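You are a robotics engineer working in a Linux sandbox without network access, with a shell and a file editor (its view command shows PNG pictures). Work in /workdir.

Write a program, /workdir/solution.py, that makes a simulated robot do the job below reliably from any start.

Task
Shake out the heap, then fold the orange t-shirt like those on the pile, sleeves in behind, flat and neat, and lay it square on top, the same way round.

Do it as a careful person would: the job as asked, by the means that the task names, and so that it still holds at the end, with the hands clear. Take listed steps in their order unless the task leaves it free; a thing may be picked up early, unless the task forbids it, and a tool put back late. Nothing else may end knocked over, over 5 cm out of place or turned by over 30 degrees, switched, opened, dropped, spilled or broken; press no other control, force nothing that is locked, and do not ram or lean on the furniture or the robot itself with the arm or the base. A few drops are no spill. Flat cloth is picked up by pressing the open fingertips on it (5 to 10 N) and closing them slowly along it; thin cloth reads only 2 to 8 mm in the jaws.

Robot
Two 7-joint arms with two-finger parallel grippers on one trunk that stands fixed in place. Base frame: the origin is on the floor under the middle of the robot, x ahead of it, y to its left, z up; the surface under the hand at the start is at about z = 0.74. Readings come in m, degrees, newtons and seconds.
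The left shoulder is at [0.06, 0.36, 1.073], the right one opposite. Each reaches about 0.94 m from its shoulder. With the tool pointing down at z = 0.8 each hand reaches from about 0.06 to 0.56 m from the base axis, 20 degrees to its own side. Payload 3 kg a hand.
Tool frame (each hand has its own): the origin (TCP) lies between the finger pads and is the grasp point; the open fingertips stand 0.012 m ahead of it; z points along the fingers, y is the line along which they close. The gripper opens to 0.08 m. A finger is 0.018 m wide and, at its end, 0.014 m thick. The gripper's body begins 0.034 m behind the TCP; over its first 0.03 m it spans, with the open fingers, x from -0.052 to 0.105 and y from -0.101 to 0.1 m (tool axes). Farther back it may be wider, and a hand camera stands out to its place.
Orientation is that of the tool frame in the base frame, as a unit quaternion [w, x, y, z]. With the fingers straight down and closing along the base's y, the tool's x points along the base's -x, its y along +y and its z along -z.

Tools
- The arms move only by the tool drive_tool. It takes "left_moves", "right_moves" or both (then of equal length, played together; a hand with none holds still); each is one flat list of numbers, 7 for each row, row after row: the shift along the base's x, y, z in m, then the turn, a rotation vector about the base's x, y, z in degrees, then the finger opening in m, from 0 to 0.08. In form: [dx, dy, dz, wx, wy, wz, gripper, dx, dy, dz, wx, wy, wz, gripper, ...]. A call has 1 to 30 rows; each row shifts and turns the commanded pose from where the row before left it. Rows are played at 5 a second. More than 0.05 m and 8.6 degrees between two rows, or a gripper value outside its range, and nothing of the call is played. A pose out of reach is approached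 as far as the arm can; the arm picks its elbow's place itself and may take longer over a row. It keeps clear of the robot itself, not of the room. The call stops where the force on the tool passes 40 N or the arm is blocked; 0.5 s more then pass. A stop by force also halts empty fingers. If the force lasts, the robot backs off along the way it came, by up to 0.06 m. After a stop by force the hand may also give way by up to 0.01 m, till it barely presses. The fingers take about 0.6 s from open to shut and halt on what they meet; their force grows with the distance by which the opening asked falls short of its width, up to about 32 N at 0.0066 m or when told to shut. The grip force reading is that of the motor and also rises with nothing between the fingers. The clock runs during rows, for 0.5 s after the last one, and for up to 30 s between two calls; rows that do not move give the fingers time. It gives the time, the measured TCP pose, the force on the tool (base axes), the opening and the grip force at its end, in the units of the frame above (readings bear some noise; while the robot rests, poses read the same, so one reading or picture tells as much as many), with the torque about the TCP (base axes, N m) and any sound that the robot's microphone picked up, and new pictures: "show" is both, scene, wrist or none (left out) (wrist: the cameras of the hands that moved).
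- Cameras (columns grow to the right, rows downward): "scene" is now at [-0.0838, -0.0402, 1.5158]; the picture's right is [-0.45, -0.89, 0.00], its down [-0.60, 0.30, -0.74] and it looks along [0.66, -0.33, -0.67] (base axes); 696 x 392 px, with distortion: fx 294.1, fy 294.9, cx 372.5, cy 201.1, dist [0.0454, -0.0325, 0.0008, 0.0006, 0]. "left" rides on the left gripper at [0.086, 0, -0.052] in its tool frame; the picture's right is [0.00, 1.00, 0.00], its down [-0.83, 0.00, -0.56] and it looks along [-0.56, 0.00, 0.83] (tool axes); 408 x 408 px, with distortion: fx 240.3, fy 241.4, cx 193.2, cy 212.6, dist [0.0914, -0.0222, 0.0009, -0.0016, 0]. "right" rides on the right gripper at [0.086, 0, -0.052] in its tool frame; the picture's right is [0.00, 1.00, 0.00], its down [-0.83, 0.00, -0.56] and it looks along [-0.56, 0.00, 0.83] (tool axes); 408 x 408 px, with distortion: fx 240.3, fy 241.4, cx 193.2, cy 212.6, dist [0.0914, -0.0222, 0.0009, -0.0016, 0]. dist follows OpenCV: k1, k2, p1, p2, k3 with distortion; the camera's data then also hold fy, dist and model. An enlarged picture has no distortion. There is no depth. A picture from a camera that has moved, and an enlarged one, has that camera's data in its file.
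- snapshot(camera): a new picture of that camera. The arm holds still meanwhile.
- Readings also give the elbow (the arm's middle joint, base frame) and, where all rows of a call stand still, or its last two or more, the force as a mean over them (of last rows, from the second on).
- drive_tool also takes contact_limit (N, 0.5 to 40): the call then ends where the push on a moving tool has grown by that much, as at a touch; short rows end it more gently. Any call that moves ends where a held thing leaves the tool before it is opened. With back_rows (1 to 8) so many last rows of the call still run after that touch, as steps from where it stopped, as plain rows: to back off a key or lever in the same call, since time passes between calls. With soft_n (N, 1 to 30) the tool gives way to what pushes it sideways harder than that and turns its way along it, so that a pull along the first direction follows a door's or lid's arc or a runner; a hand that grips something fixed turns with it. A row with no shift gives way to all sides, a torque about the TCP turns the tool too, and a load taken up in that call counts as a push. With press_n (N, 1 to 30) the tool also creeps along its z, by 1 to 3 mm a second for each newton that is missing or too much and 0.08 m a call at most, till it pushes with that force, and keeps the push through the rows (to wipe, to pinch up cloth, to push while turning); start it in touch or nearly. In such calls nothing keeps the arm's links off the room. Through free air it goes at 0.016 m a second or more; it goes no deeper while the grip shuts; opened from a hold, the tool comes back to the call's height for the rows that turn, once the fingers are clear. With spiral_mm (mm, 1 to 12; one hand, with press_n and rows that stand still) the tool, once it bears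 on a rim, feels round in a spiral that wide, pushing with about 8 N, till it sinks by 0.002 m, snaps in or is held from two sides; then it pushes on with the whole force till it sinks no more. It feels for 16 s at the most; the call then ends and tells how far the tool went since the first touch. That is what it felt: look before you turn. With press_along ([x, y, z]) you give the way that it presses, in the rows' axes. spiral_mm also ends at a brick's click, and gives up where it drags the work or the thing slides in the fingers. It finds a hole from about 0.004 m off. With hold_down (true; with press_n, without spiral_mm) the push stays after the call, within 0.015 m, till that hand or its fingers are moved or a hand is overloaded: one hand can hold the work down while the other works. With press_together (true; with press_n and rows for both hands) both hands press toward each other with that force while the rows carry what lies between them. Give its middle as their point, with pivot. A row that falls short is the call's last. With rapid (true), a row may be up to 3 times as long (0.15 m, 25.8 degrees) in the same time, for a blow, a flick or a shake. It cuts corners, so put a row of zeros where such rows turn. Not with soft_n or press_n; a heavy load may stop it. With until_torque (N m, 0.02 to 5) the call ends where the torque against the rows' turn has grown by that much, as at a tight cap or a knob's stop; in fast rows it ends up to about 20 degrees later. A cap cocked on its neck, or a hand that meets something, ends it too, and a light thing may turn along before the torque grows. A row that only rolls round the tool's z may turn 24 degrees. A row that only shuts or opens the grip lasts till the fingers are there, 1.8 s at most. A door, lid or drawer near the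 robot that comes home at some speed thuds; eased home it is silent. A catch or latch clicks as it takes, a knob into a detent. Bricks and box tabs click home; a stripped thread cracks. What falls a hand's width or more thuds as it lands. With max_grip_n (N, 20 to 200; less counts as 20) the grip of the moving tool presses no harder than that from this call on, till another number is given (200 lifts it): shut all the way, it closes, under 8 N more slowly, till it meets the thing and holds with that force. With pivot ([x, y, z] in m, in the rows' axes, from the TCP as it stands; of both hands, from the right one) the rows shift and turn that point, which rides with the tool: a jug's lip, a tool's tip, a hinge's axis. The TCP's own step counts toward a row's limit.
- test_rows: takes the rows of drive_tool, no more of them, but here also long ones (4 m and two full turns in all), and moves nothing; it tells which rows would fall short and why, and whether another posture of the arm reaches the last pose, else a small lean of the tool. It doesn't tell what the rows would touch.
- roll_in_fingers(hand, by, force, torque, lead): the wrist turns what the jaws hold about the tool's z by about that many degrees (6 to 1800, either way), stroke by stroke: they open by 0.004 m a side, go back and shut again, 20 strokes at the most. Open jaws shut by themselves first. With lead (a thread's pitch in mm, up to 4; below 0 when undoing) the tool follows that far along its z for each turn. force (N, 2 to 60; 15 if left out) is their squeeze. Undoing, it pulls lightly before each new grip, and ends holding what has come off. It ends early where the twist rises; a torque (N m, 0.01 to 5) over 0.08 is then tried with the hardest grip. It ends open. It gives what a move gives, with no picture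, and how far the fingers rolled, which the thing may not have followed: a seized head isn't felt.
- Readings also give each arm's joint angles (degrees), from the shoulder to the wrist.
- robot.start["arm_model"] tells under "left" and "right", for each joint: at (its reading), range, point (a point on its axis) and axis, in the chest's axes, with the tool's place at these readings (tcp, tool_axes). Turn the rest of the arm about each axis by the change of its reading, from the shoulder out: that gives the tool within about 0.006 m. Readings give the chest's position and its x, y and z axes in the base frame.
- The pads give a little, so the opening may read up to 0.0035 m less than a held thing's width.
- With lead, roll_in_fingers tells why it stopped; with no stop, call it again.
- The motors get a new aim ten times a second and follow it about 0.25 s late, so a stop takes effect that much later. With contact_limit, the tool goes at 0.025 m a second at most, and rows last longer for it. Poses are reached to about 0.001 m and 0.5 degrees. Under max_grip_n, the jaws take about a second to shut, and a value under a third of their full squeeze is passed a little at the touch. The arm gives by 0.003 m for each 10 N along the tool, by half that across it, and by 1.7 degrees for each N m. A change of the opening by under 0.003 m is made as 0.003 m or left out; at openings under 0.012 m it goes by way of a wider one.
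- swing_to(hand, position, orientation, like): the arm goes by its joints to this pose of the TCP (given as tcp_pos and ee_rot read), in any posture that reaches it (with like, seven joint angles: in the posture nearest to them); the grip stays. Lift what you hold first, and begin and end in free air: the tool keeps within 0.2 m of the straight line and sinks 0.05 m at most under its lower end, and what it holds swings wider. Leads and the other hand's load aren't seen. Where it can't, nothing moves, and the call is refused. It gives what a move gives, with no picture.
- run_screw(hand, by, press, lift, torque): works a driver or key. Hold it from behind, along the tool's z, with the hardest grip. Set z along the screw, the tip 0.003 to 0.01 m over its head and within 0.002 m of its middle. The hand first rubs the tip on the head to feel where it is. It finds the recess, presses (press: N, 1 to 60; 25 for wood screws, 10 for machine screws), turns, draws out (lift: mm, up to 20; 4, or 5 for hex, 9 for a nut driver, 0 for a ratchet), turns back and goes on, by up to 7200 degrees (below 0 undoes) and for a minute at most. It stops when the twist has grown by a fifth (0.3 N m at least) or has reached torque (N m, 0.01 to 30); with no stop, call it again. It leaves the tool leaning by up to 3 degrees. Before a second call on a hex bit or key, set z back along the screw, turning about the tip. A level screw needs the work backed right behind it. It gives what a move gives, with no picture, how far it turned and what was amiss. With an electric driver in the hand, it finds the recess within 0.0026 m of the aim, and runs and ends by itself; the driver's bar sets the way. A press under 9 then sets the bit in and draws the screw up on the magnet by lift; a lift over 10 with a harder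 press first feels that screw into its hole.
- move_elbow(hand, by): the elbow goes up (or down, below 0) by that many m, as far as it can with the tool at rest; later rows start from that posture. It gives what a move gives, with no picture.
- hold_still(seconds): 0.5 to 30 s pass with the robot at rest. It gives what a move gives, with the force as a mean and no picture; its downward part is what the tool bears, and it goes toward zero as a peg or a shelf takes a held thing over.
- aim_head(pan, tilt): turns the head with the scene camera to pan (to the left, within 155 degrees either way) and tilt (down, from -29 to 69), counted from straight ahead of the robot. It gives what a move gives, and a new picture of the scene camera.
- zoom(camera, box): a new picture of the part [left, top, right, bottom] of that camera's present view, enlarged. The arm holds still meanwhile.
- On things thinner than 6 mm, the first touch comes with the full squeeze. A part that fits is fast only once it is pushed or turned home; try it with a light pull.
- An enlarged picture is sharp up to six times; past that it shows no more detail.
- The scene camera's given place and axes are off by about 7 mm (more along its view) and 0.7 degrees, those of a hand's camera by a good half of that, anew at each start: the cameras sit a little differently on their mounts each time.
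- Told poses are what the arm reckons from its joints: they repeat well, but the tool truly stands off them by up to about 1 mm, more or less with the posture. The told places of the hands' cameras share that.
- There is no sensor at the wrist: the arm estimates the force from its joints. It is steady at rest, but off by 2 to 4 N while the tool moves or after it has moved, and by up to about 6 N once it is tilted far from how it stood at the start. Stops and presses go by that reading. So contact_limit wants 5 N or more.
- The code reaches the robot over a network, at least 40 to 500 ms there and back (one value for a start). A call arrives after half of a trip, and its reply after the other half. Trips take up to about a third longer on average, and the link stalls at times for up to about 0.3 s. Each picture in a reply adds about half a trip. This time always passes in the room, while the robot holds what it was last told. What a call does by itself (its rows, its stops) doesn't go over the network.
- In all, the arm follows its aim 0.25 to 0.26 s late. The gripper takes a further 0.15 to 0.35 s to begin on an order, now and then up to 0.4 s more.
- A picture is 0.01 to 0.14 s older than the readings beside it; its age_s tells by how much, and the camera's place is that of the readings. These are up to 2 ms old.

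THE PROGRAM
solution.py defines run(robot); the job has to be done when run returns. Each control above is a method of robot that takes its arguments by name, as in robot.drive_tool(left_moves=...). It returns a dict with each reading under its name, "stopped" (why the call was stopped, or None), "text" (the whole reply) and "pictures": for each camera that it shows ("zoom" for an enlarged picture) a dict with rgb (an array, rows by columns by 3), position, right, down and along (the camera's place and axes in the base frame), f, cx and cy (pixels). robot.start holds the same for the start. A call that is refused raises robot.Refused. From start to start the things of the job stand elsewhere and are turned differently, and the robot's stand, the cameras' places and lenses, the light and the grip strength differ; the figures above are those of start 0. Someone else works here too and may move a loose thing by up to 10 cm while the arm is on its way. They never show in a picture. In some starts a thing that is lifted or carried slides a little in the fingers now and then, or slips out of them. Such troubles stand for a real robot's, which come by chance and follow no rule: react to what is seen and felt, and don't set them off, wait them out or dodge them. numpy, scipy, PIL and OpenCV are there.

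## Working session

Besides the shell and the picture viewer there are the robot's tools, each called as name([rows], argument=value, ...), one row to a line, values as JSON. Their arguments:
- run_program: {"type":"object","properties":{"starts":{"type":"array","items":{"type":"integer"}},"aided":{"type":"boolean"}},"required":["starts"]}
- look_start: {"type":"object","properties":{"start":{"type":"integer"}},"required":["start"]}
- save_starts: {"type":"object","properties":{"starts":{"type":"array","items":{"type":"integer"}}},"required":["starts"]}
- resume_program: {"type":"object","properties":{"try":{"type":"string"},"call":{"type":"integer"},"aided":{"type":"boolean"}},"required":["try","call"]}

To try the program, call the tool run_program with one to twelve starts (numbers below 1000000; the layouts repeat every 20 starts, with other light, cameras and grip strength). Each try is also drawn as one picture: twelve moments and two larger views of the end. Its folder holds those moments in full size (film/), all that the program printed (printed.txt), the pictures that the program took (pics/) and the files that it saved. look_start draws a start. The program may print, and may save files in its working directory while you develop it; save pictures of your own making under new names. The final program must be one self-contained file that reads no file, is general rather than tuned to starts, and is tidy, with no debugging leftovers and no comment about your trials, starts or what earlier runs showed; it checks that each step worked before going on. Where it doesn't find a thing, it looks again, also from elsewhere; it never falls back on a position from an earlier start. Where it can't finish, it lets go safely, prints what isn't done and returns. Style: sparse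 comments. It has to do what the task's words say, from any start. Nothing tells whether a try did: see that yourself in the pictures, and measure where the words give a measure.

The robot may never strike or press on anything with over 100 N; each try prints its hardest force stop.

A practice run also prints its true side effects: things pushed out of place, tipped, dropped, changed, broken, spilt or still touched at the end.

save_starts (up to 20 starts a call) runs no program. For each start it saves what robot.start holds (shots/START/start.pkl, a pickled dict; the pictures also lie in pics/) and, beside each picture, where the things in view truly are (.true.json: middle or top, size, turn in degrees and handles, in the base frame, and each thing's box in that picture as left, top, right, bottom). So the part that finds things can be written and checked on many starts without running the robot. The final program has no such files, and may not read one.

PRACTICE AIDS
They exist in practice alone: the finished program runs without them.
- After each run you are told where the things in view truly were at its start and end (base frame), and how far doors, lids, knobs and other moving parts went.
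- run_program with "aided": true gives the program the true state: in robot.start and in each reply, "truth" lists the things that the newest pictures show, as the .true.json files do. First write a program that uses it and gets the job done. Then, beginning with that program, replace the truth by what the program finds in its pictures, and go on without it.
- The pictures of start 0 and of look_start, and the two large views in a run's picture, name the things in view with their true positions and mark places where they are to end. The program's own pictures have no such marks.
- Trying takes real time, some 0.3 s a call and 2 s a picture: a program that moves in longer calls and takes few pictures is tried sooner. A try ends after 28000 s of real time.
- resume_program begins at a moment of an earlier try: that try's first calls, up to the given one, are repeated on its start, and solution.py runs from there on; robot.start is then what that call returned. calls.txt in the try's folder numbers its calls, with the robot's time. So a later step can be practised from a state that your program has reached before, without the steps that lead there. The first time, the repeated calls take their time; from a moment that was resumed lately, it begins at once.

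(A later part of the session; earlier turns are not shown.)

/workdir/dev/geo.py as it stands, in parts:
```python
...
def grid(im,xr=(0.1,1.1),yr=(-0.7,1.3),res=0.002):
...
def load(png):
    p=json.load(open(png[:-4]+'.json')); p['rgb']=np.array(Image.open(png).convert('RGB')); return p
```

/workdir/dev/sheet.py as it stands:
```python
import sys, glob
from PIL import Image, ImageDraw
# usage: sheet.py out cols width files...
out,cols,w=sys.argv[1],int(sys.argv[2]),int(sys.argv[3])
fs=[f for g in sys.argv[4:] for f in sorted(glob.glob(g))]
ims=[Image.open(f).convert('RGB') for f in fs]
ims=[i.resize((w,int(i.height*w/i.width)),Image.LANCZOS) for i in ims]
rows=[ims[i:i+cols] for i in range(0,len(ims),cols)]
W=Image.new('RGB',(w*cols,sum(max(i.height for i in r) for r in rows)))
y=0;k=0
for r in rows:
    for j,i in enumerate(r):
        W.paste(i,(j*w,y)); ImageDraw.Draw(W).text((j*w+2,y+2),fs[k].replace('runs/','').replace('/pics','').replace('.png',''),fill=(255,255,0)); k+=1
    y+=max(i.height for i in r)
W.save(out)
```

View /workdir/pics/a.png

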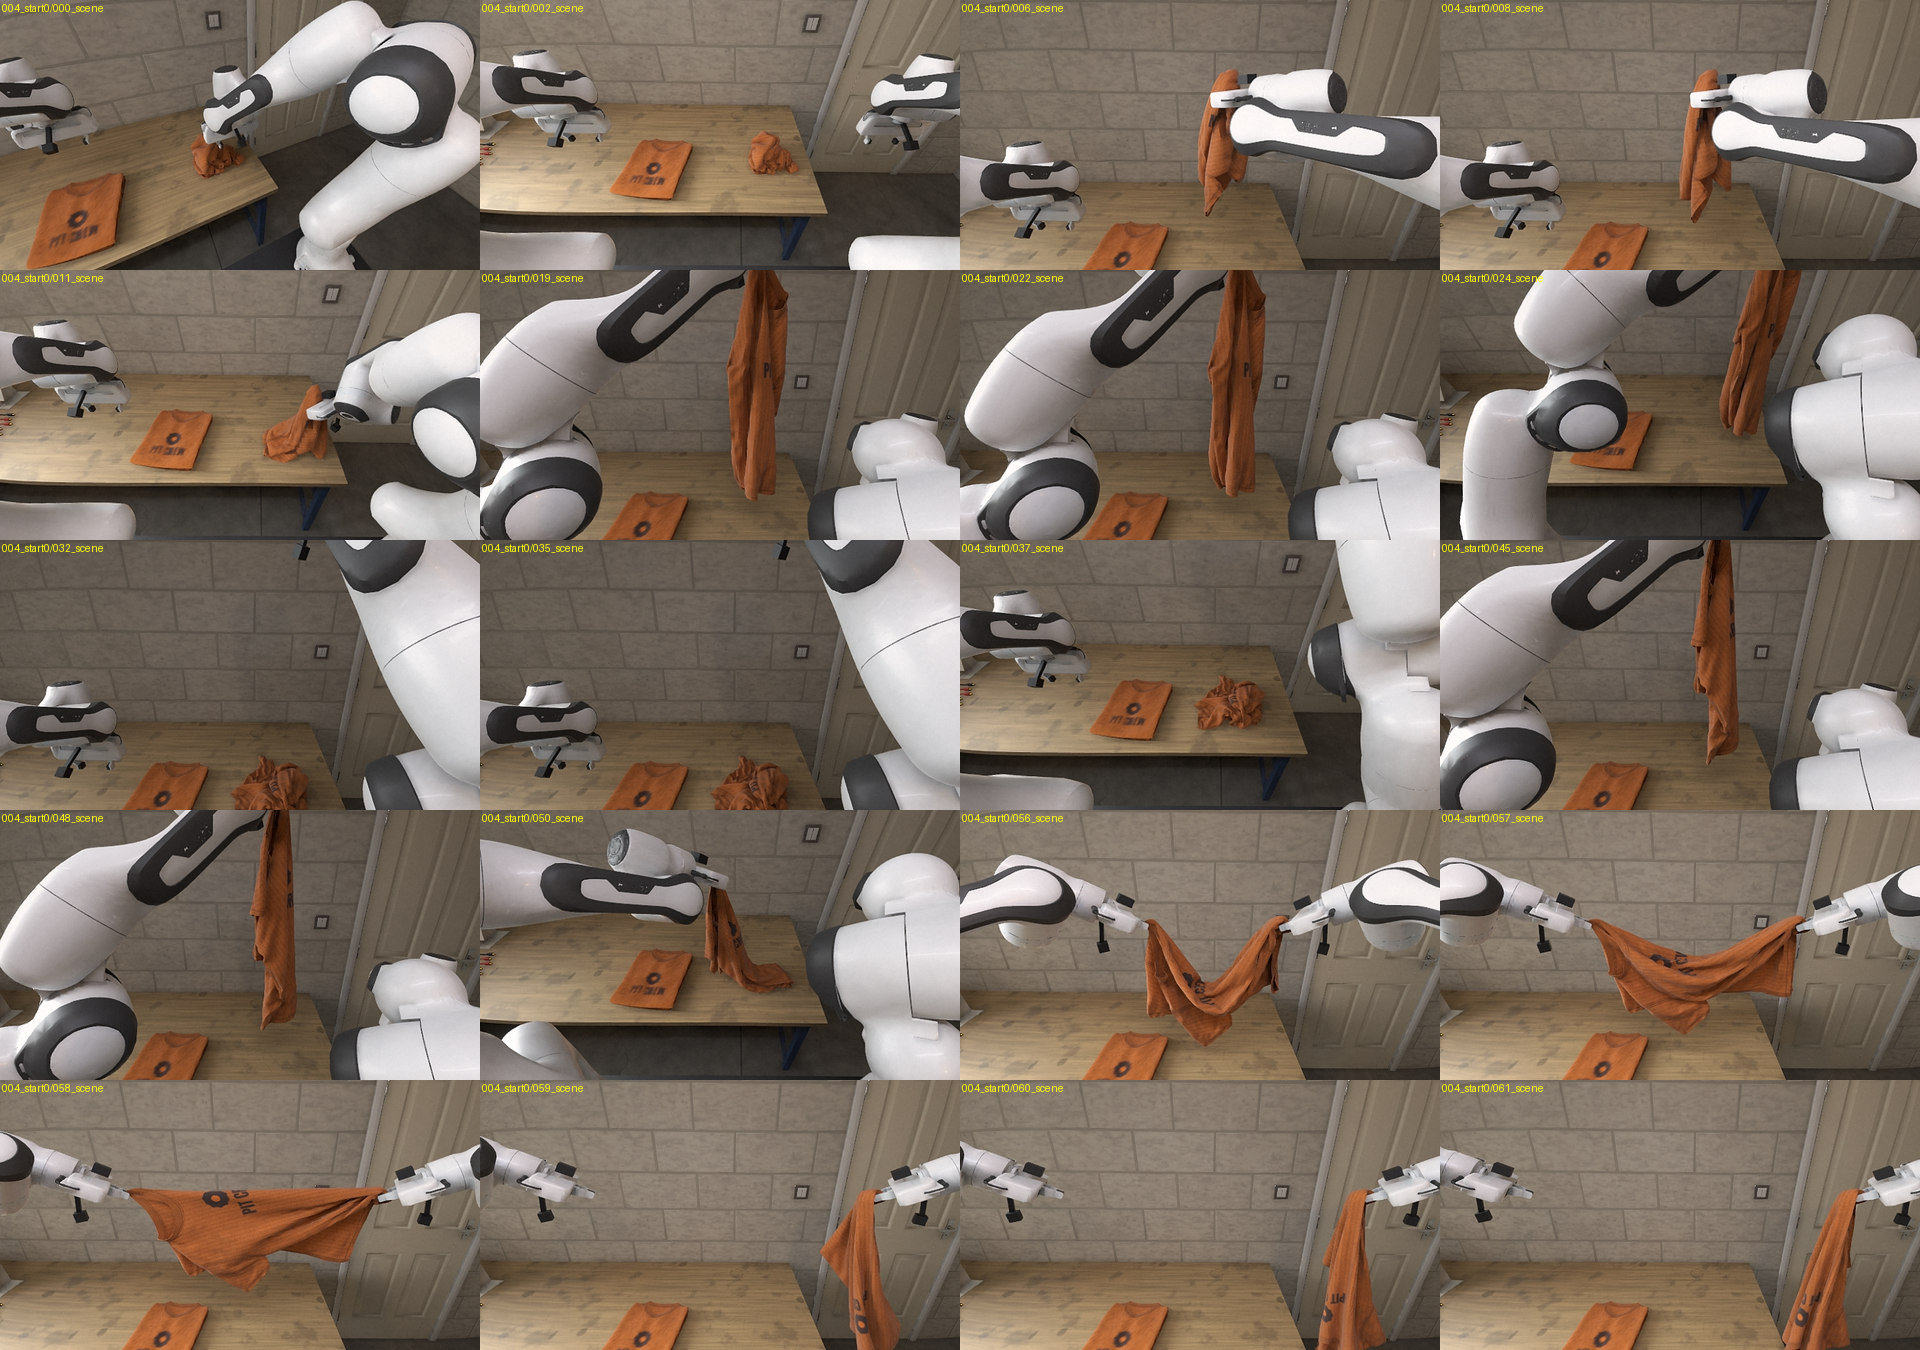

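```bash
cd /workdir; cat > dev/lib.py <<'EOF'
import numpy as np
import cv2
from scipy.optimize import least_squares
from scipy.spatial.transform import Rotation as Rot

HANDS = ('left', 'right')
SIDE = {'left': 1, 'right': -1}
OTHER = {'left': 'right', 'right': 'left'}
OPEN = 0.08
TIP = 0.012
UP = np.array([0.0, 0.0, 1.0])
DOWNWARD = Rot.from_euler('y', 180, degrees=True)


class Retry(Exception):
    """A step did not work out."""


def vec(*a):
    return np.array(a, float)


def at(xy, z):
    return vec(xy[0], xy[1], z)


def norm(v):
    return float(np.linalg.norm(v))


def unit(v):
    return np.asarray(v, float) / max(norm(v), 1e-9)


def heading(v):
    return float(np.degrees(np.arctan2(v[1], v[0])))


def toward(angle):
    return vec(np.cos(np.radians(angle)), np.sin(np.radians(angle)))


def wrap(a):
    return (a + 180) % 360 - 180


# ---------------------------------------------------------------- pictures

def project(pic, points):
    d = np.asarray(points, float) - pic['position']
    z = np.maximum(d @ pic['along'], 1e-3)
    x, y = d @ pic['right'] / z, d @ pic['down'] / z
    k = pic.get('dist')
    if k is not None:
        r2 = np.minimum(x * x + y * y, 2.5)
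        g = 1 + k[0] * r2 + k[1] * r2 * r2
        x, y = (x * g + 2 * k[2] * x * y + k[3] * (r2 + 2 * x * x),
                y * g + k[2] * (r2 + 2 * y * y) + 2 * k[3] * x * y)
    return np.stack([pic['cx'] + pic['f'] * x, pic['cy'] + pic.get('fy', pic['f']) * y], -1)


def axes(pic):
    return np.stack([pic['right'], pic['down'], pic['along']], 1)


def remounted(pic, error):
    """The picture with its camera shifted and turned on its mount."""
    old = axes(pic)
    new = old @ Rot.from_rotvec(error[3:]).as_matrix()
    return dict(pic, position=pic['position'] + old @ error[:3], right=new[:, 0], down=new[:, 1], along=new[:, 2])


def onto_level(eye, points, z):
    """Slides points along their lines of sight to the height z."""
    d = np.asarray(points, float) - eye
    return eye + d * ((z - eye[2]) / d[..., 2:])


class Sheet:
    """A plane sampled as an image."""

    def __init__(self, origin, rows, cols, size, res):
        self.origin, self.rows, self.cols, self.res = origin, rows, cols, res
        self.shape = (int(size[0] / res), int(size[1] / res))
        r, c = np.indices(self.shape)
        self.grid = self.point(np.stack([c, r], -1))

    def point(self, px):
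        px = np.asarray(px, float)
        return self.origin + self.res * (px[..., :1] * self.cols + px[..., 1:] * self.rows)

    def pixel(self, p):
        d = np.asarray(p, float) - self.origin
        return np.stack([d @ self.cols, d @ self.rows], -1) / self.res

    def paint(self, pic):
        uv = project(pic, self.grid).astype(np.float32)
        h, w = pic['rgb'].shape[:2]
        seen = (uv[..., 0] >= 0) & (uv[..., 0] <= w - 1) & (uv[..., 1] >= 0) & (uv[..., 1] <= h - 1)
        return cv2.remap(pic['rgb'], uv[..., 0], uv[..., 1], cv2.INTER_LINEAR), seen


def table_sheet(z):
    return Sheet(vec(1.1, 0.7, z), vec(-1, 0, 0), vec(0, -1, 0), (0.9, 1.3), 0.002)


def redness(rgb):
    im = cv2.GaussianBlur(rgb.astype(np.float32), (0, 0), 0.8)
    return np.log((im[..., 0] + 4) / (im[..., 1] + 4))


def yellowness(rgb):
    im = cv2.GaussianBlur(rgb.astype(np.float32), (0, 0), 1.2)
    return np.log((im[..., 0] + 4) / (im[..., 2] + 4))


def disc(r):
    return cv2.getStructuringElement(cv2.MORPH_ELLIPSE, (2 * r + 1, 2 * r + 1))


def grow(mask, r):
    return cv2.dilate(mask.astype(np.uint8), disc(r)) > 0


def shrink(mask, r):
    return cv2.erode(mask.astype(np.uint8), disc(r)) > 0


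def blobs(mask, least):
    _, labels, stats, _ = cv2.connectedComponentsWithStats(mask.astype(np.uint8))
    return [labels == i for i in np.argsort(-stats[1:, 4]) + 1 if stats[i, 4] >= least]


def fill(mask):
    outlines, _ = cv2.findContours(mask.astype(np.uint8), cv2.RETR_EXTERNAL, cv2.CHAIN_APPROX_NONE)
    return cv2.drawContours(np.zeros(mask.shape, np.uint8), outlines, -1, 1, -1) > 0


def outline(mask):
    outlines, _ = cv2.findContours(mask.astype(np.uint8), cv2.RETR_EXTERNAL, cv2.CHAIN_APPROX_NONE)
    return max(outlines, key=len)[:, 0].astype(float)


def wood_grain(sheet, pic):
    """The fine pattern of the bare table top, and where it is seen."""
    im, seen = sheet.paint(pic)
    red, yellow = redness(im), yellowness(im)
    tinted = seen & (yellow > 0.25)
    level = np.percentile(red[tinted], 35) if tinted.any() else 0.0
    bare = shrink(tinted & (red < level + 0.15), 4)
    grey = np.log(im.astype(np.float32).sum(-1) + 10)
    return cv2.GaussianBlur(grey, (0, 0), 1.2) - cv2.GaussianBlur(grey, (0, 0), 6), bare


def grain_matches(sheet, one, two, half=20, reach=20):
    """Pairs of points on the sheet that show the same spot of the table in two views."""
    (a, bare_a), (b, bare_b) = one, two
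    pairs, m = [], half + reach
    for r in range(m, sheet.shape[0] - m, 16):
        for c in range(m, sheet.shape[1] - m, 16):
            window = np.s_[r - half:r + half + 1, c - half:c + half + 1]
            if not (bare_a[window].all() and bare_b[window].mean() > 0.9):
                continue
            score = cv2.matchTemplate(b[r - m:r + m + 1, c - m:c + m + 1], a[window], cv2.TM_CCOEFF_NORMED)
            _, best, _, (x, y) = cv2.minMaxLoc(score)
            if best < 0.6 or not (0 < x < 2 * reach and 0 < y < 2 * reach):
                continue
            (l, _, rr), (u, _, d) = score[y, x - 1:x + 2], score[y - 1:y + 2, x]
            dx = 0.5 * (l - rr) / min(l + rr - 2 * best, -1e-6)
            dy = 0.5 * (u - d) / min(u + d - 2 * best, -1e-6)
            pairs.append([(c, r), (c + x + dx - reach, r + y + dy - reach)])
    return sheet.point(np.array(pairs).reshape(-1, 2, 2))


def calibrate(head, views, z):
    """Mount errors of the cameras and the table's height, from the grain that they all see."""
    names = ('scene',) + HANDS
    errors = {n: np.zeros(6) for n in names}
    sigma = np.concatenate([[0.006] * 3, [0.01] * 3] + [[0.003] * 3, [0.006] * 3] * 2 + [[0.01]])
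    prior = z
    for _ in range(2):
        sheet = table_sheet(z)
        shown = remounted(head, errors['scene'])
        grain = wood_grain(sheet, shown)
        rays = []
        for name, pic in views:
            fixed = remounted(pic, errors[name])
            pairs = grain_matches(sheet, wood_grain(sheet, fixed), grain)
            if len(pairs):
                rays.append((name, pic, (pairs[:, 0] - fixed['position']) @ axes(fixed),
                             (pairs[:, 1] - shown['position']) @ axes(shown)))

        def unpack(x):
            x = x * sigma
            return {n: x[6 * i:6 * i + 6] for i, n in enumerate(names)}, prior + x[-1]

        def hit(pic, error, dirs, level):
            pic = remounted(pic, error)
            return onto_level(pic['position'], pic['position'] + dirs @ axes(pic).T, level)[:, :2]

        def misfit(x):
            e, level = unpack(x)
            gaps = [(hit(pic, e[n], own, level) - hit(head, e['scene'], heads, level)).ravel() / 0.001
                    for n, pic, own, heads in rays]
            return np.concatenate([0.5 * x] + gaps)

        fit = least_squares(misfit, np.zeros(19), loss='soft_l1')
        errors, z = unpack(fit.x)
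    log('calibration', [len(r[2]) for r in rays], np.median(abs(fit.fun[19:])).round(2), round(z, 4), {n: e.round(4).tolist() for n, e in errors.items()})  # dev
    return errors, z


# ------------------------------------------------------------------- arms

class Body:
    """Moves the hands through waypoints and takes corrected pictures."""

    def __init__(self, robot):
        self.robot = robot
        self.state = dict(robot.start)
        self.grip = {h: OPEN if self.state[h + '_opening'] > 0.03 else 0.0 for h in HANDS}
        chest = np.array(self.state['chest position'], float)
        self.shoulder = {h: chest + vec(0.06, 0.36 * SIDE[h], 0) for h in HANDS}
        self.errors = {n: np.zeros(6) for n in ('scene',) + HANDS}
        self.view = None
        self.gaze = None

    def pos(self, h):
        return np.array(self.state[h + '_tcp_pos'], float)

    def rot(self, h):
        w, x, y, z = self.state[h + '_ee_rot']
        return Rot.from_quat([x, y, z, w])

    def bearing(self, h, p):
        return heading(p[:2] - self.shoulder[h][:2])

    def spin_near(self, h, p, spin, period=360):
        """The equivalent turn of the hand that lies best within the wrist's range."""
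        middle = self.bearing(h, p) - SIDE[h] * (45 if period == 360 else 20)
        return middle + (spin - middle + period / 2) % period - period / 2

    def spin(self, h):
        x, y, z, w = (self.rot(h) * DOWNWARD.inv()).as_quat()
        return self.spin_near(h, self.pos(h), np.degrees(2 * np.arctan2(z, w)))

    def lean(self, h, p):
        """How far the fingers must point away from the shoulder for the wrist to reach p."""
        d = p - self.shoulder[h]
        a = np.radians(np.arange(0, 80.0, 0.25))
        span = np.hypot(norm(d[:2]) - 0.207 * np.sin(a) - 0.0885 * np.cos(a), d[2] + 0.207 * np.cos(a) - 0.0885 * np.sin(a))
        easy = np.nonzero(span <= np.interp(p[2], [0.85, 1.1], [0.695, 0.665]))[0]
        return float(np.degrees(a[easy[0] if len(easy) else np.argmin(span)]))

    def attitude(self, h, p, spin, tilt):
        """Fingers down, turned by spin; tilt is a level vector in degrees toward which they point."""
        out = toward(self.bearing(h, p))
        tilt = tilt + out * max(0.0, self.lean(h, p) - tilt @ out) * (self.lean(h, p) > 0)
        return Rot.from_rotvec([tilt[1], -tilt[0], 0], degrees=True) * Rot.from_euler('z', spin, degrees=True) * DOWNWARD

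    def rows(self, paths, step):
        """paths: hand -> list of dicts with any of p, spin, tilt and grip."""
        rows = {h: [] for h in paths}
        now = {h: dict(p=self.pos(h), spin=self.spin(h), tilt=None, grip=self.grip[h]) for h in paths}
        last = {h: (self.pos(h), self.rot(h)) for h in paths}
        for h, state in now.items():
            z = self.rot(h).as_matrix()[:, 2]
            tilt = unit(z[:2]) * np.degrees(np.arccos(np.clip(-z[2], -1, 1)))
            rest = tilt - toward(self.bearing(h, state['p'])) * self.lean(h, state['p'])
            state['tilt'] = tilt if norm(rest) > 3 else np.zeros(2)
        for i in range(max(len(p) for p in paths.values())):
            goal = {h: {**now[h], **(paths[h][i] if i < len(paths[h]) else {})} for h in paths}
            n = max(int(np.ceil(max(norm(goal[h]['p'] - now[h]['p']) / step, abs(goal[h]['spin'] - now[h]['spin']) / 8.4) - 1e-6)) for h in paths)
            n = max(n, 1)
            for k in range(1, n + 1):
                poses = {}
                for h in paths:
                    p, spin, tilt = (now[h][key] + (goal[h][key] - now[h][key]) * k / n for key in ('p', 'spin', 'tilt'))
                    poses[h] = (p, self.attitude(h, p, spin, tilt))
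                turns = {h: (poses[h][1] * last[h][1].inv()).as_rotvec(degrees=True) for h in paths}
                parts = max(1, int(np.ceil(max(norm(t) for t in turns.values()) / 8.55)))
                for h in paths:
                    rows[h] += [[*(poses[h][0] - last[h][0]) / parts, *turns[h] / parts, goal[h]['grip']]] * parts
                last = poses
            now = goal
        return rows, {h: now[h]['p'] for h in paths}

    def take(self, reply):
        self.state.update(reply)
        return reply

    def play(self, rows, **options):
        for i in range(0, len(next(iter(rows.values()))), 30):
            moves = {h + '_moves': [float(v) for row in r[i:i + 30] for v in row] for h, r in rows.items()}
            reply = self.take(self.robot.drive_tool(**moves, **options))
            for h, r in rows.items():
                self.grip[h] = r[i:i + 30][-1][6]
            if reply['stopped']:
                log('  stopped:', reply['stopped'])  # dev
                break
        return reply

    def move(self, paths, step=0.049, **options):
        """True when the hands got there."""
        rows, goals = self.rows(paths, step)
        self.play(rows, **options)
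        missed = [h for h in goals if norm(goals[h] - self.pos(h)) > 0.012]
        for h in missed:  # dev
            log('  short', h, goals[h].round(3), self.pos(h), self.state[h + '_joint angles'])  # dev
        return not missed

    def holds(self, h):
        return self.grip[h] == 0 and self.state[h + '_opening'] > 0.0008

    def snap(self, camera):
        return remounted(self.robot.snapshot(camera=camera)['pictures'][camera], self.errors[camera])

    def aim(self, pan, tilt):
        if self.gaze != (pan, tilt):
            self.gaze = (pan, tilt)
            self.view = self.take(self.robot.aim_head(pan=pan, tilt=tilt))['pictures']['scene']

    def zoom(self, points):
        """An enlarged head picture that takes in the points."""
        uv = project(self.view, points)
        size = vec(*self.view['rgb'].shape[1::-1])
        low, high = np.clip(uv.min(0), 0, size - 20), np.clip(uv.max(0), 20, size)
        reply = self.robot.zoom(camera='scene', box=[int(v) for v in (*low, *high)])
        return remounted(reply['pictures']['zoom'], self.errors['scene'])
EOF
cat > dev/devtools.py <<'EOF'
import pickle as _pickle
_COUNT = [0]


def log(*a):
    with open('log.txt', 'a') as f:
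        print(*a, file=f)


def note(b, name):
    s = b.state
    t = [o for o in s.get('truth', []) if o['name'] == 'orange t-shirt']
    log(f"[{s['time']}] {name}: " + ' '.join(f"{h[0]} {b.pos(h).round(3).tolist()} o={s[h + '_opening']}" for h in HANDS))
    log('      joints', [round(v) for v in s['left_joint angles']], [round(v) for v in s['right_joint angles']], 'force', s['left_force'], s['right_force'])
    if t:
        log('      truth', t[0]['own_corners'], 'neck', t[0]['neck'], 'open', t[0]['lies_open'], 'top', t[0]['top_z'])


def truth(b):
    return [o for o in b.state['truth'] if o['name'] == 'orange t-shirt'][0]


def save(name, im, marks=()):
    _COUNT[0] += 1
    im = np.ascontiguousarray(im[..., ::-1]).copy() if im.ndim == 3 else im.astype(np.uint8) * 255
    for m in marks:
        cv2.circle(im, (int(round(m[0])), int(round(m[1]))), 4, (0, 255, 0), 1)
    cv2.imwrite(f'v{_COUNT[0]:02d}_{name}.png', im)


def dump(name, thing):
    with open(f'd{_COUNT[0]:02d}_{name}.pkl', 'wb') as f:
        _pickle.dump(thing, f)
EOF
cat > dev/e2.py <<'EOF'


class Job:
    def __init__(self, robot):
        self.b = Body(robot)
        self.z = 0.74

    def parked(self, h):
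        return dict(p=vec(0.45, SIDE[h] * 0.58, self.z + 0.33), spin=0.0, tilt=np.zeros(2), grip=OPEN)

    def look_table(self):
        b = self.b
        b.aim(0, 45)
        return b.zoom([vec(x, y, self.z) for x in (0.3, 1.0) for y in (-0.48, 0.6)])

    def survey(self):
        b, z = self.b, self.z
        views = [(h, b.robot.start['pictures'][h]) for h in HANDS]
        for stops in ({'left': (0.52, 0.2, -75), 'right': (0.72, -0.3, 100)}, {'left': (0.6, 0.62, -90), 'right': (0.55, -0.2, 60)}):
            b.move({h: [dict(p=vec(x, y, z + 0.3), spin=s)] for h, (x, y, s) in stops.items()})
            views += [(h, b.snap(h)) for h in HANDS]
        b.move({h: [self.parked(h)] for h in HANDS})
        head = self.look_table()
        dump('cal', (head, views))
        b.errors, self.z = calibrate(head, views, z)
        self.sheet = table_sheet(self.z)
        head = remounted(head, b.errors['scene'])
        im, seen = self.sheet.paint(head)
        X, Y = self.sheet.grid[..., 0], self.sheet.grid[..., 1]
        self.wood = np.median(redness(im)[seen & (X > 0.4) & (X < 1.0) & (Y > -0.35) & (Y < 0.6)])
        heap, pile = sorted(blobs(self.cloth(im, seen), 2000)[:2], key=lambda k: Y[k].mean())
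        self.pile = grow(pile, 5)
        save('start', im)
        return heap

    def cloth(self, im, seen):
        return fill((redness(im) > self.wood + 0.18) & seen)

    def pinch(self, targets, width=0.06):
        b = self.b
        spins = {h: b.spin_near(h, p, s, 180) for h, (p, s) in targets.items()}
        b.move({h: [dict(p=at(p, max(self.z + 0.12, min(b.pos(h)[2], self.z + 0.18))), spin=spins[h], tilt=np.zeros(2), grip=width),
                    dict(p=at(p, self.z + TIP + 0.008))] for h, (p, _) in targets.items()})
        b.play({h: [[0] * 6 + [w] for w in [width, *np.linspace(width, 0, 6)]] for h in targets}, press_n=7)
        note(b, 'pinched')
        b.move({h: [dict(p=b.pos(h) + 0.05 * UP)] for h in targets})
        return all(b.holds(h) for h in targets)

    def shake(self, hands):
        rows = [[0, 0, dz, 0, 0, 0, 0] for dz in [-0.09, 0.09] * 2] + [[0] * 7] * 2
        self.b.play({h: rows for h in hands}, rapid=True)

    def hang_length(self, h):
        b = self.b
        p = b.pos(h)
        b.aim(0, 28)
        pic = b.snap('scene')
        across = np.cross(unit(at(p - pic['position'], 0)), UP)
        sheet = Sheet(p - 0.2 * across, -UP, across, (1.0, 0.4), 0.003)
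        im, seen = sheet.paint(pic)
        m = max(blobs(self.cloth(im, seen), 50), key=lambda k: k[:100].sum())
        save('hang', im)
        return np.nonzero(m.any(1))[0].max() * sheet.res

    def tip_of(self, mask, tip):
        xy = self.sheet.grid[..., :2][mask]
        d = np.linalg.norm(xy - tip, axis=1)
        inward = unit(xy[d < 0.06].mean(0) - tip)
        return xy[d < 0.03].mean(0), heading(inward)

    def hang(self, h):
        b, o = self.b, OTHER[h]
        spot = vec(0.47, -0.04 - SIDE[h] * 0.05)
        b.move({h: [dict(p=at((b.pos(h)[:2] + spot) / 2, max(b.pos(h)[2], self.z + 0.45)), spin=-SIDE[h] * 45.0), dict(p=at(spot, self.z + 0.86))], o: [{}, self.parked(o)]})
        self.shake([h])
        length = self.hang_length(h)
        note(b, f'hang {length:.3f}')
        return length

    def take_tail(self, h, length):
        b, o = self.b, OTHER[h]
        way = toward(SIDE[h] * 45)
        start = b.pos(h)[:2]
        b.move({h: [dict(p=at(start, self.z + length)), dict(p=at(start + 0.3 * way, self.z + length - 0.17))]})
        im, seen = self.sheet.paint(self.look_table())
        xy = self.sheet.grid[..., :2]
        m = blobs(self.cloth(im, seen) & ~self.pile, 200)[0]
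        pts = xy[m]
        tip = pts[np.argmax(np.linalg.norm(pts - b.pos(h)[:2], axis=1) * (pts @ way < b.pos(h)[:2] @ way - 0.1) * (pts[:, 0] < 0.7))]
        p, spin = self.tip_of(m, tip)
        save('tail', im, self.sheet.pixel([at(tip, self.z), at(p, self.z)]))
        note(b, f'tail {p.round(3)} {spin:.0f}')
        return self.pinch({o: (p, spin)}, 0.05)

    def look_held(self, x):
        b = self.b
        b.aim(0, 28)
        top = b.pos('left')[2]
        sheet = Sheet(vec(x, 0.45, top + 0.06), -UP, vec(0, -1, 0), (0.7, 1.05), 0.002)
        pic = b.zoom(sheet.point([[60, 0], [sheet.shape[1] - 40, 0], [60, sheet.shape[0]], [sheet.shape[1] - 40, sheet.shape[0]]]))
        im, seen = sheet.paint(pic)
        return sheet, im, seen, pic

    def stretch(self, span, x=0.6, y=-0.08):
        b = self.b
        top = self.z + 0.66
        b.move({h: [dict(p=at(b.pos(h), max(b.pos(h)[2], self.z + 0.3))), dict(p=vec(x, y + SIDE[h] * span / 2, top), spin=-SIDE[h] * 80.0)] for h in HANDS})
        self.shake(HANDS)
        for k in range(3):
            sheet, im, seen, pic = self.look_held(x)
            m = self.cloth(im, seen)
            c = int(sheet.pixel(vec(x, y, top))[0])
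            w = int(span * 0.3 / sheet.res)
            sag = max(0.0, np.argmax(m[:, c - w:c + w], 0).max() * sheet.res - 0.06 - 0.015)
            note(b, f'stretch {span:.3f} sag {sag:.3f}')
            gain = np.hypot(span, 2 * sag) - span
            if sag < 0.02 or k == 2:
                break
            span += max(gain, 0.01)
            b.move({h: [dict(p=vec(x, y + SIDE[h] * span / 2, top)), {}] for h in HANDS}, step=0.015)
        save('held', im)
        dump('held', dict(pic=pic, state={k: v for k, v in b.state.items() if k != 'pictures'}, wood=self.wood, z=self.z))
        return span

    def let_go(self, h):
        b = self.b
        b.move({h: [dict(grip=OPEN), {}, {}, dict(p=b.pos(h) + vec(0, SIDE[h] * 0.06, 0.04))]})


def run(robot):
    job = Job(robot)
    b = job.b
    heap = job.survey()
    pts = job.sheet.grid[..., :2][heap]
    mid = pts.mean(0)
    d = pts - mid
    tip = pts[np.argmax(np.linalg.norm(d * [np.where(True, 0.7, 1), 1], axis=1))]
    p, spin = job.tip_of(heap, tip)
    note(b, f'heap tip {p.round(3)} {spin:.0f}')
    h = 'right'
    if not job.pinch({h: (p, spin)}, 0.05):
        return
    for k in range(3):
        length = job.hang(h)
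        if not job.take_tail(h, length):
            note(b, 'missed')
            return
        span = job.stretch(length - 0.08)
        if not all(b.holds(k) for k in HANDS):
            return
        if k == 2:
            break
        b.move({k: [dict(p=vec(0.55, -0.08 + SIDE[k] * 0.17, job.z + (0.42 if k == h else 0.66)))] for k in HANDS})
        job.let_go(h)
        h = OTHER[h]
    y = -0.08
    b.move({k: [dict(p=vec(0.76, y + SIDE[k] * span / 2, job.z + 0.44)), dict(p=vec(0.36, y + SIDE[k] * span / 2, job.z + 0.08))] for k in HANDS}, step=0.035)
    pic = job.look_table()
    save('laid', job.sheet.paint(pic)[0], job.sheet.pixel(truth(b)['own_corners']))
    note(b, 'laid')
EOF
cat > dev/mk.sh <<'EOF'
#!/bin/bash
cd /workdir; cat dev/lib.py dev/devtools.py "$@" > solution.py; python3 -m py_compile solution.py
EOF
chmod +x dev/mk.sh; dev/mk.sh dev/e2.py
cat > dev/fake.py <<'EOF'
import sys, pickle; sys.path.insert(0,'/workdir')
import solution as S, numpy as np
class R: start=pickle.load(open('/workdir/shots/1/start.pkl','rb'))
b=S.Body(R)
for h,p in [('right',(0.47,0.01,1.6)),('left',(0.47,-0.09,1.6)),('left',(0.68,0.12,1.35)),('right',(0.68,-0.2,1.35)),('right',(0.6,-0.46,1.4)),('left',(0.76,0.3,1.18)),('right',(0.85,-0.3,0.76)),('left',(0.72,-0.07,0.76))]:
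    print(h,p,b.lean(h,np.array(p)))
rows,g=b.rows({'left':[dict(p=np.array([0.47,-0.09,1.6]),spin=-45.)]},0.049)
print(np.round(rows['left'],3))
EOF
python3 dev/fake.py
```

```text
right (0.47, 0.01, 1.6) 54.5
left (0.47, -0.09, 1.6) 63.0
left (0.68, 0.12, 1.35) 22.75
right (0.68, -0.2, 1.35) 18.0
right (0.6, -0.46, 1.4) 11.0
left (0.76, 0.3, 1.18) 6.5
right (0.85, -0.3, 0.76) 5.25
left (0.72, -0.07, 0.76) 4.0
[[-1.100e-02 -2.300e-02  3.800e-02 -0.000e+00 -0.000e+00 -3.214e+00
   8.000e-02]
 [-1.100e-02 -2.300e-02  3.800e-02 -0.000e+00  0.000e+00 -3.214e+00
   8.000e-02]
 [-1.100e-02 -2.300e-02  3.800e-02  0.000e+00  0.000e+00 -3.214e+00
   8.000e-02]
 [-1.100e-02 -2.300e-02  3.800e-02 -0.000e+00  0.000e+00 -3.214e+00
   8.000e-02]
 [-1.100e-02 -2.300e-02  3.800e-02  0.000e+00  0.000e+00 -3.214e+00
   8.000e-02]
 [-1.100e-02 -2.300e-02  3.800e-02  0.000e+00  0.000e+00 -3.214e+00
   8.000e-02]
 [-1.100e-02 -2.300e-02  3.800e-02 -7.260e-01 -1.313e+00 -3.214e+00
   8.000e-02]
 [-1.100e-02 -2.300e-02  3.800e-02 -4.037e+00 -6.617e+00 -3.208e+00
   8.000e-02]
 [-6.000e-03 -1.100e-02  1.900e-02 -2.196e+00 -3.345e+00 -1.596e+00
   8.000e-02]
 [-6.000e-03 -1.100e-02  1.900e-02 -2.196e+00 -3.345e+00 -1.596e+00
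   8.000e-02]
 [-6.000e-03 -1.100e-02  1.900e-02 -2.374e+00 -3.376e+00 -1.581e+00
   8.000e-02]
 [-6.000e-03 -1.100e-02  1.900e-02 -2.374e+00 -3.376e+00 -1.581e+00
   8.000e-02]
 [-6.000e-03 -1.100e-02  1.900e-02 -2.631e+00 -3.501e+00 -1.555e+00
   8.000e-02]
 [-6.000e-03 -1.100e-02  1.900e-02 -2.631e+00 -3.501e+00 -1.555e+00
   8.000e-02]
 [-6.000e-03 -1.100e-02  1.900e-02 -2.813e+00 -3.522e+00 -1.516e+00
   8.000e-02]
 [-6.000e-03 -1.100e-02  1.900e-02 -2.813e+00 -3.522e+00 -1.516e+00
   8.000e-02]
 [-6.000e-03 -1.100e-02  1.900e-02 -3.081e+00 -3.630e+00 -1.462e+00
   8.000e-02]
 [-6.000e-03 -1.100e-02  1.900e-02 -3.081e+00 -3.630e+00 -1.462e+00
   8.000e-02]
 [-6.000e-03 -1.100e-02  1.900e-02 -3.448e+00 -3.813e+00 -1.387e+00
   8.000e-02]
 [-6.000e-03 -1.100e-02  1.900e-02 -3.448e+00 -3.813e+00 -1.387e+00
   8.000e-02]]
```

```bash
cd /workdir; python3 - <<'EOF'
s=open('dev/lib.py').read()
a=s.index("            n = max(int(np.ceil(max(norm(goal[h]['p']")
b=s.index("            now = goal\n")
s=s[:a]+'''
            def poses(t):
                mixed = {h: [now[h][k] + (goal[h][k] - now[h][k]) * t for k in ('p', 'spin', 'tilt')] for h in paths}
                return {h: (m[0], self.attitude(h, *m)) for h, m in mixed.items()}

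            def steps(a, b):
                return {h: (b[h][0] - a[h][0], (b[h][1] * a[h][1].inv()).as_rotvec(degrees=True)) for h in paths}

            def effort(moves, shift, turn):
                return max(max(norm(d) / shift, norm(w) / turn) for d, w in moves.values())

            ts = np.linspace(0, 1, 13)
            fine = [poses(t) for t in ts]
            spent = np.cumsum([0] + [effort(steps(a, b), step, 8.0) + 1e-6 for a, b in zip(fine, fine[1:])])
            for t in np.interp(np.linspace(0, spent[-1], max(1, int(np.ceil(spent[-1] - 0.01))) + 1)[1:], spent, ts):
                moves = steps(last, poses(t))
                parts = max(1, int(np.ceil(effort(moves, 0.0499, 8.55))))
                for h, (d, w) in moves.items():
                    rows[h] += [[*d / parts, *w / parts, goal[h]['grip']]] * parts
                last = poses(t)
'''+s[b:]
s=s.replace("step=0.049","step=0.047")
s=s.replace('''        tilt = tilt + out * max(0.0, self.lean(h, p) - tilt @ out) * (self.lean(h, p) > 0)
''','''        lean = self.lean(h, p)
        if lean > 0:
            tilt = tilt + out * max(0.0, lean - tilt @ out)
''')
s=s.replace("np.interp(p[2], [0.85, 1.1], [0.695, 0.665])","np.interp(d[2], [-0.22, 0.0, 0.3, 0.5], [0.695, 0.655, 0.655, 0.67])")
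open('dev/lib.py','w').write(s)
EOF
dev/mk.sh dev/e2.py; sed -i 's/0.049/0.047/' dev/fake.py; cat >> dev/fake.py <<'EOF'
import time; t=time.time()
rows,g=b.rows({h:[dict(p=np.array([0.47,-0.09,1.6]),spin=-45.),{},dict(p=np.array([0.5,0,1.]))] for h in S.HANDS},0.047); print(time.time()-t,len(rows['left']))
t=time.time()
p=R.start['pictures']
print(S.calibrate(p['scene'],[(h,p[h]) for h in S.HANDS],0.74)); print(time.time()-t)
EOF
python3 dev/fake.py | tail -8; cat log.txt; rm log.txt
```

```text
 [-0.011 -0.021  0.035 -4.123 -5.667 -2.885  0.08 ]
 [-0.01  -0.021  0.035 -4.601 -5.939 -2.783  0.08 ]
 [-0.01  -0.02   0.033 -4.594 -5.63  -2.555  0.08 ]
 [-0.009 -0.018  0.03  -4.568 -5.333 -2.305  0.08 ]
 [-0.009 -0.017  0.029 -5.242 -5.74  -2.089  0.08 ]]
0.015094757080078125 30
({'scene': array([0., 0., 0., 0., 0., 0.]), 'left': array([0., 0., 0., 0., 0., 0.]), 'right': array([0., 0., 0., 0., 0., 0.])}, np.float64(0.74))
0.374739408493042
calibration [] nan 0.74 {'scene': [0.0, 0.0, 0.0, 0.0, 0.0, 0.0], 'left': [0.0, 0.0, 0.0, 0.0, 0.0, 0.0], 'right': [0.0, 0.0, 0.0, 0.0, 0.0, 0.0]}
numpy/_core/fromnumeric.py:3860: RuntimeWarning: Mean of empty slice.
  return _methods._mean(a, axis=axis, dtype=dtype,
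numpy/_core/_methods.py:144: RuntimeWarning: invalid value encountered in scalar divide
  ret = ret.dtype.type(ret / rcount)
```

```bash
cd /workdir; cp dev/e2.py dev/e2a.py; cat >> dev/e2a.py <<'EOF'


def run(robot):
    job = Job(robot)
    job.survey()
    note(job.b, 'done')
EOF
dev/mk.sh dev/e2a.py
```

```text
(no output)
```

run_program(starts=[0,4,5,7,16,19], aided=true)

```text
start 0: the program ran to its end; ended at 11 s after 9 calls; force stops 0; side effects: none; picture: runs/005_start0/film.png
truly, at the start (base frame, m): orange t-shirt middle [0.632, -0.167, 0.784], its own corners (two of the hem, then the upper outer ends) [[0.538, -0.175, 0.743], [0.642, -0.149, 0.742], [0.551, -0.292, 0.752], [0.563, -0.108, 0.741]], the middle of its top edge [0.741, -0.199, 0.744], 12% lying open; folded orange t-shirt middle [0.582, 0.372, 0.769], turned -95.0 degrees; folded orange t-shirt middle [0.599, 0.369, 0.749], turned -98.0 degrees
truly, at the end (base frame, m): orange t-shirt middle [0.632, -0.167, 0.784], its own corners (two of the hem, then the upper outer ends) [[0.538, -0.175, 0.743], [0.642, -0.149, 0.742], [0.551, -0.292, 0.752], [0.563, -0.108, 0.741]], the middle of its top edge [0.741, -0.199, 0.744], 12% lying open; folded orange t-shirt middle [0.582, 0.372, 0.769], turned -95.0 degrees; folded orange t-shirt middle [0.599, 0.369, 0.749], turned -98.0 degrees

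start 4: the program ran to its end; ended at 11 s after 9 calls; force stops 0; side effects: none; picture: runs/005_start4/film.png
truly, at the start (base frame, m): orange t-shirt middle [0.632, -0.167, 0.784], its own corners (two of the hem, then the upper outer ends) [[0.538, -0.175, 0.743], [0.642, -0.149, 0.742], [0.551, -0.292, 0.752], [0.563, -0.108, 0.741]], the middle of its top edge [0.741, -0.199, 0.744], 12% lying open; folded orange t-shirt middle [0.586, 0.364, 0.769], turned -99.0 degrees; folded orange t-shirt middle [0.601, 0.364, 0.749], turned -102.0 degrees
truly, at the end (base frame, m): orange t-shirt middle [0.632, -0.167, 0.784], its own corners (two of the hem, then the upper outer ends) [[0.538, -0.175, 0.743], [0.642, -0.149, 0.742], [0.551, -0.292, 0.752], [0.563, -0.108, 0.741]], the middle of its top edge [0.741, -0.199, 0.744], 12% lying open; folded orange t-shirt middle [0.586, 0.364, 0.769], turned -99.0 degrees; folded orange t-shirt middle [0.601, 0.364, 0.749], turned -102.0 degrees

start 5: the program ran to its end; ended at 12 s after 9 calls; force stops 0; side effects: none; picture: runs/005_start5/film.png
truly, at the start (base frame, m): orange t-shirt middle [0.649, -0.212, 0.784], its own corners (two of the hem, then the upper outer ends) [[0.742, -0.205, 0.743], [0.638, -0.231, 0.742], [0.729, -0.087, 0.752], [0.717, -0.272, 0.741]], the middle of its top edge [0.539, -0.181, 0.744], 12% lying open; folded orange t-shirt middle [0.581, 0.359, 0.769], turned -90.0 degrees; folded orange t-shirt middle [0.599, 0.363, 0.749], turned -92.0 degrees
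truly, at the end (base frame, m): orange t-shirt middle [0.649, -0.212, 0.784], its own corners (two of the hem, then the upper outer ends) [[0.742, -0.205, 0.743], [0.638, -0.231, 0.742], [0.729, -0.087, 0.752], [0.717, -0.272, 0.741]], the middle of its top edge [0.539, -0.181, 0.744], 12% lying open; folded orange t-shirt middle [0.581, 0.359, 0.769], turned -90.0 degrees; folded orange t-shirt middle [0.599, 0.363, 0.749], turned -92.0 degrees

start 7: the program ran to its end; ended at 12 s after 9 calls; force stops 0; side effects: none; picture: runs/005_start7/film.png
truly, at the start (base frame, m): orange t-shirt middle [0.648, -0.213, 0.784], its own corners (two of the hem, then the upper outer ends) [[0.742, -0.205, 0.743], [0.638, -0.231, 0.742], [0.729, -0.088, 0.752], [0.717, -0.272, 0.741]], the middle of its top edge [0.539, -0.181, 0.744], 12% lying open; folded orange t-shirt middle [0.588, 0.334, 0.769], turned -86.0 degrees; folded orange t-shirt middle [0.603, 0.343, 0.749], turned -89.0 degrees
truly, at the end (base frame, m): orange t-shirt middle [0.648, -0.213, 0.784], its own corners (two of the hem, then the upper outer ends) [[0.742, -0.205, 0.743], [0.638, -0.231, 0.742], [0.729, -0.088, 0.752], [0.717, -0.272, 0.741]], the middle of its top edge [0.539, -0.181, 0.744], 12% lying open; folded orange t-shirt middle [0.588, 0.334, 0.769], turned -86.0 degrees; folded orange t-shirt middle [0.603, 0.343, 0.749], turned -89.0 degrees

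start 16: the program ran to its end; ended at 13 s after 9 calls; force stops 0; side effects: none; picture: runs/005_start16/film.png
truly, at the start (base frame, m): orange t-shirt middle [0.632, -0.167, 0.784], its own corners (two of the hem, then the upper outer ends) [[0.538, -0.175, 0.743], [0.642, -0.149, 0.742], [0.551, -0.292, 0.752], [0.563, -0.108, 0.741]], the middle of its top edge [0.741, -0.199, 0.744], 12% lying open; folded orange t-shirt middle [0.586, 0.352, 0.769], turned -83.0 degrees; folded orange t-shirt middle [0.601, 0.366, 0.749], turned -85.0 degrees
truly, at the end (base frame, m): orange t-shirt middle [0.632, -0.167, 0.784], its own corners (two of the hem, then the upper outer ends) [[0.538, -0.175, 0.743], [0.642, -0.149, 0.742], [0.551, -0.292, 0.752], [0.563, -0.108, 0.741]], the middle of its top edge [0.741, -0.199, 0.744], 12% lying open; folded orange t-shirt middle [0.586, 0.352, 0.769], turned -83.0 degrees; folded orange t-shirt middle [0.601, 0.366, 0.749], turned -85.0 degrees

start 19: the program ran to its end; ended at 13 s after 9 calls; force stops 0; side effects: none; picture: runs/005_start19/film.png
truly, at the start (base frame, m): orange t-shirt middle [0.632, -0.167, 0.784], its own corners (two of the hem, then the upper outer ends) [[0.538, -0.175, 0.743], [0.642, -0.149, 0.742], [0.551, -0.292, 0.752], [0.563, -0.108, 0.741]], the middle of its top edge [0.741, -0.199, 0.744], 12% lying open; folded orange t-shirt middle [0.593, 0.345, 0.769], turned -85.0 degrees; folded orange t-shirt middle [0.608, 0.355, 0.749], turned -88.0 degrees
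truly, at the end (base frame, m): orange t-shirt middle [0.632, -0.167, 0.784], its own corners (two of the hem, then the upper outer ends) [[0.538, -0.175, 0.743], [0.642, -0.149, 0.742], [0.551, -0.292, 0.752], [0.563, -0.108, 0.741]], the middle of its top edge [0.741, -0.199, 0.744], 12% lying open; folded orange t-shirt middle [0.593, 0.345, 0.769], turned -85.0 degrees; folded orange t-shirt middle [0.608, 0.355, 0.749], turned -88.0 degrees
```

```bash
cd /workdir; grep -h -E "calib|short|stop|joints" runs/005_*/log.txt; python3 dev/sheet.py pics/a.png 3 650 'runs/005_*/v01*.png'
```

```text
calibration [139, 50, 122, 62, 176, 197] 0.39 0.7374 {'scene': [0.0027, -0.0091, 0.0081, -0.003, 0.0085, -0.0098], 'left': [0.0017, -0.0034, -0.0002, -0.007, 0.0022, -0.0044], 'right': [0.0014, 0.0006, -0.0006, 0.0044, -0.0026, -0.0089]}
      joints [-14, -17, -14, 137, -4, 60, -26] [-15, -17, -14, 137, -5, 60, -26] force [-0.4, -1.2, -0.8] [0.1, 0.5, -1.3]
calibration [121, 71, 100, 104, 176, 196] 0.35 0.7408 {'scene': [0.0005, 0.0005, -0.007, 0.0139, -0.0055, 0.0138], 'left': [-0.0017, 0.0056, -0.001, -0.0053, -0.0068, 0.0023], 'right': [-0.0016, 0.0011, -0.002, 0.0046, -0.0016, -0.0018]}
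      joints [-9, -18, -19, 137, -7, 60, -24] [-18, -18, -11, 138, -4, 60, -27] force [-1.3, 1.0, -2.0] [0.2, 0.9, 0.8]
calibration [96, 38, 116, 122, 163, 185] 0.24 0.7407 {'scene': [0.011, -0.0002, 0.0014, 0.0053, 0.0017, 0.004], 'left': [0.0017, -0.001, 0.004, 0.0019, -0.0001, -0.0028], 'right': [-0.0005, 0.0041, 0.0027, 0.0015, -0.0045, -0.0036]}
      joints [-14, -17, -14, 137, -6, 60, -25] [-18, -17, -10, 137, -4, 60, -27] force [-0.8, -0.7, -2.1] [-0.3, 2.1, -1.1]
calibration [116, 83, 119, 73, 157, 177] 0.27 0.7406 {'scene': [-0.0053, -0.002, -0.0037, 0.0017, 0.0154, 0.0136], 'left': [0.0042, -0.0014, -0.0075, 0.0009, -0.0073, -0.0101], 'right': [-0.0053, -0.0026, -0.0014, -0.0015, 0.0084, 0.0005]}
      joints [-12, -18, -16, 137, -6, 60, -25] [-16, -17, -12, 137, -5, 60, -26] force [-0.6, -0.8, -0.8] [-0.9, 1.5, 0.4]
calibration [161, 123, 139, 159, 199, 246] 0.32 0.7446 {'scene': [-0.0026, -0.0128, -0.0002, -0.0034, -0.0041, 0.0066], 'left': [0.0014, 0.0058, -0.0002, -0.0019, -0.0083, 0.0016], 'right': [0.0007, 0.0034, -0.001, -0.0028, 0.0024, 0.0008]}
      joints [-11, -18, -18, 137, -6, 60, -24] [-17, -17, -12, 137, -4, 60, -26] force [0.0, 1.7, -0.3] [-0.6, 2.5, 1.4]
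calibration [114, 45, 108, 138, 198, 224] 0.25 0.7353 {'scene': [-0.0036, -0.0008, -0.0083, -0.0075, -0.0025, 0.0115], 'left': [0.0028, -0.0034, -0.0001, -0.0105, 0.001, -0.0023], 'right': [-0.0007, -0.0017, -0.0002, -0.0016, 0.0118, 0.0035]}
      joints [-8, -18, -20, 137, -8, 60, -24] [-21, -17, -8, 137, -3, 60, -27] force [0.4, 1.3, 2.6] [-1.0, 0.6, -0.3]
```

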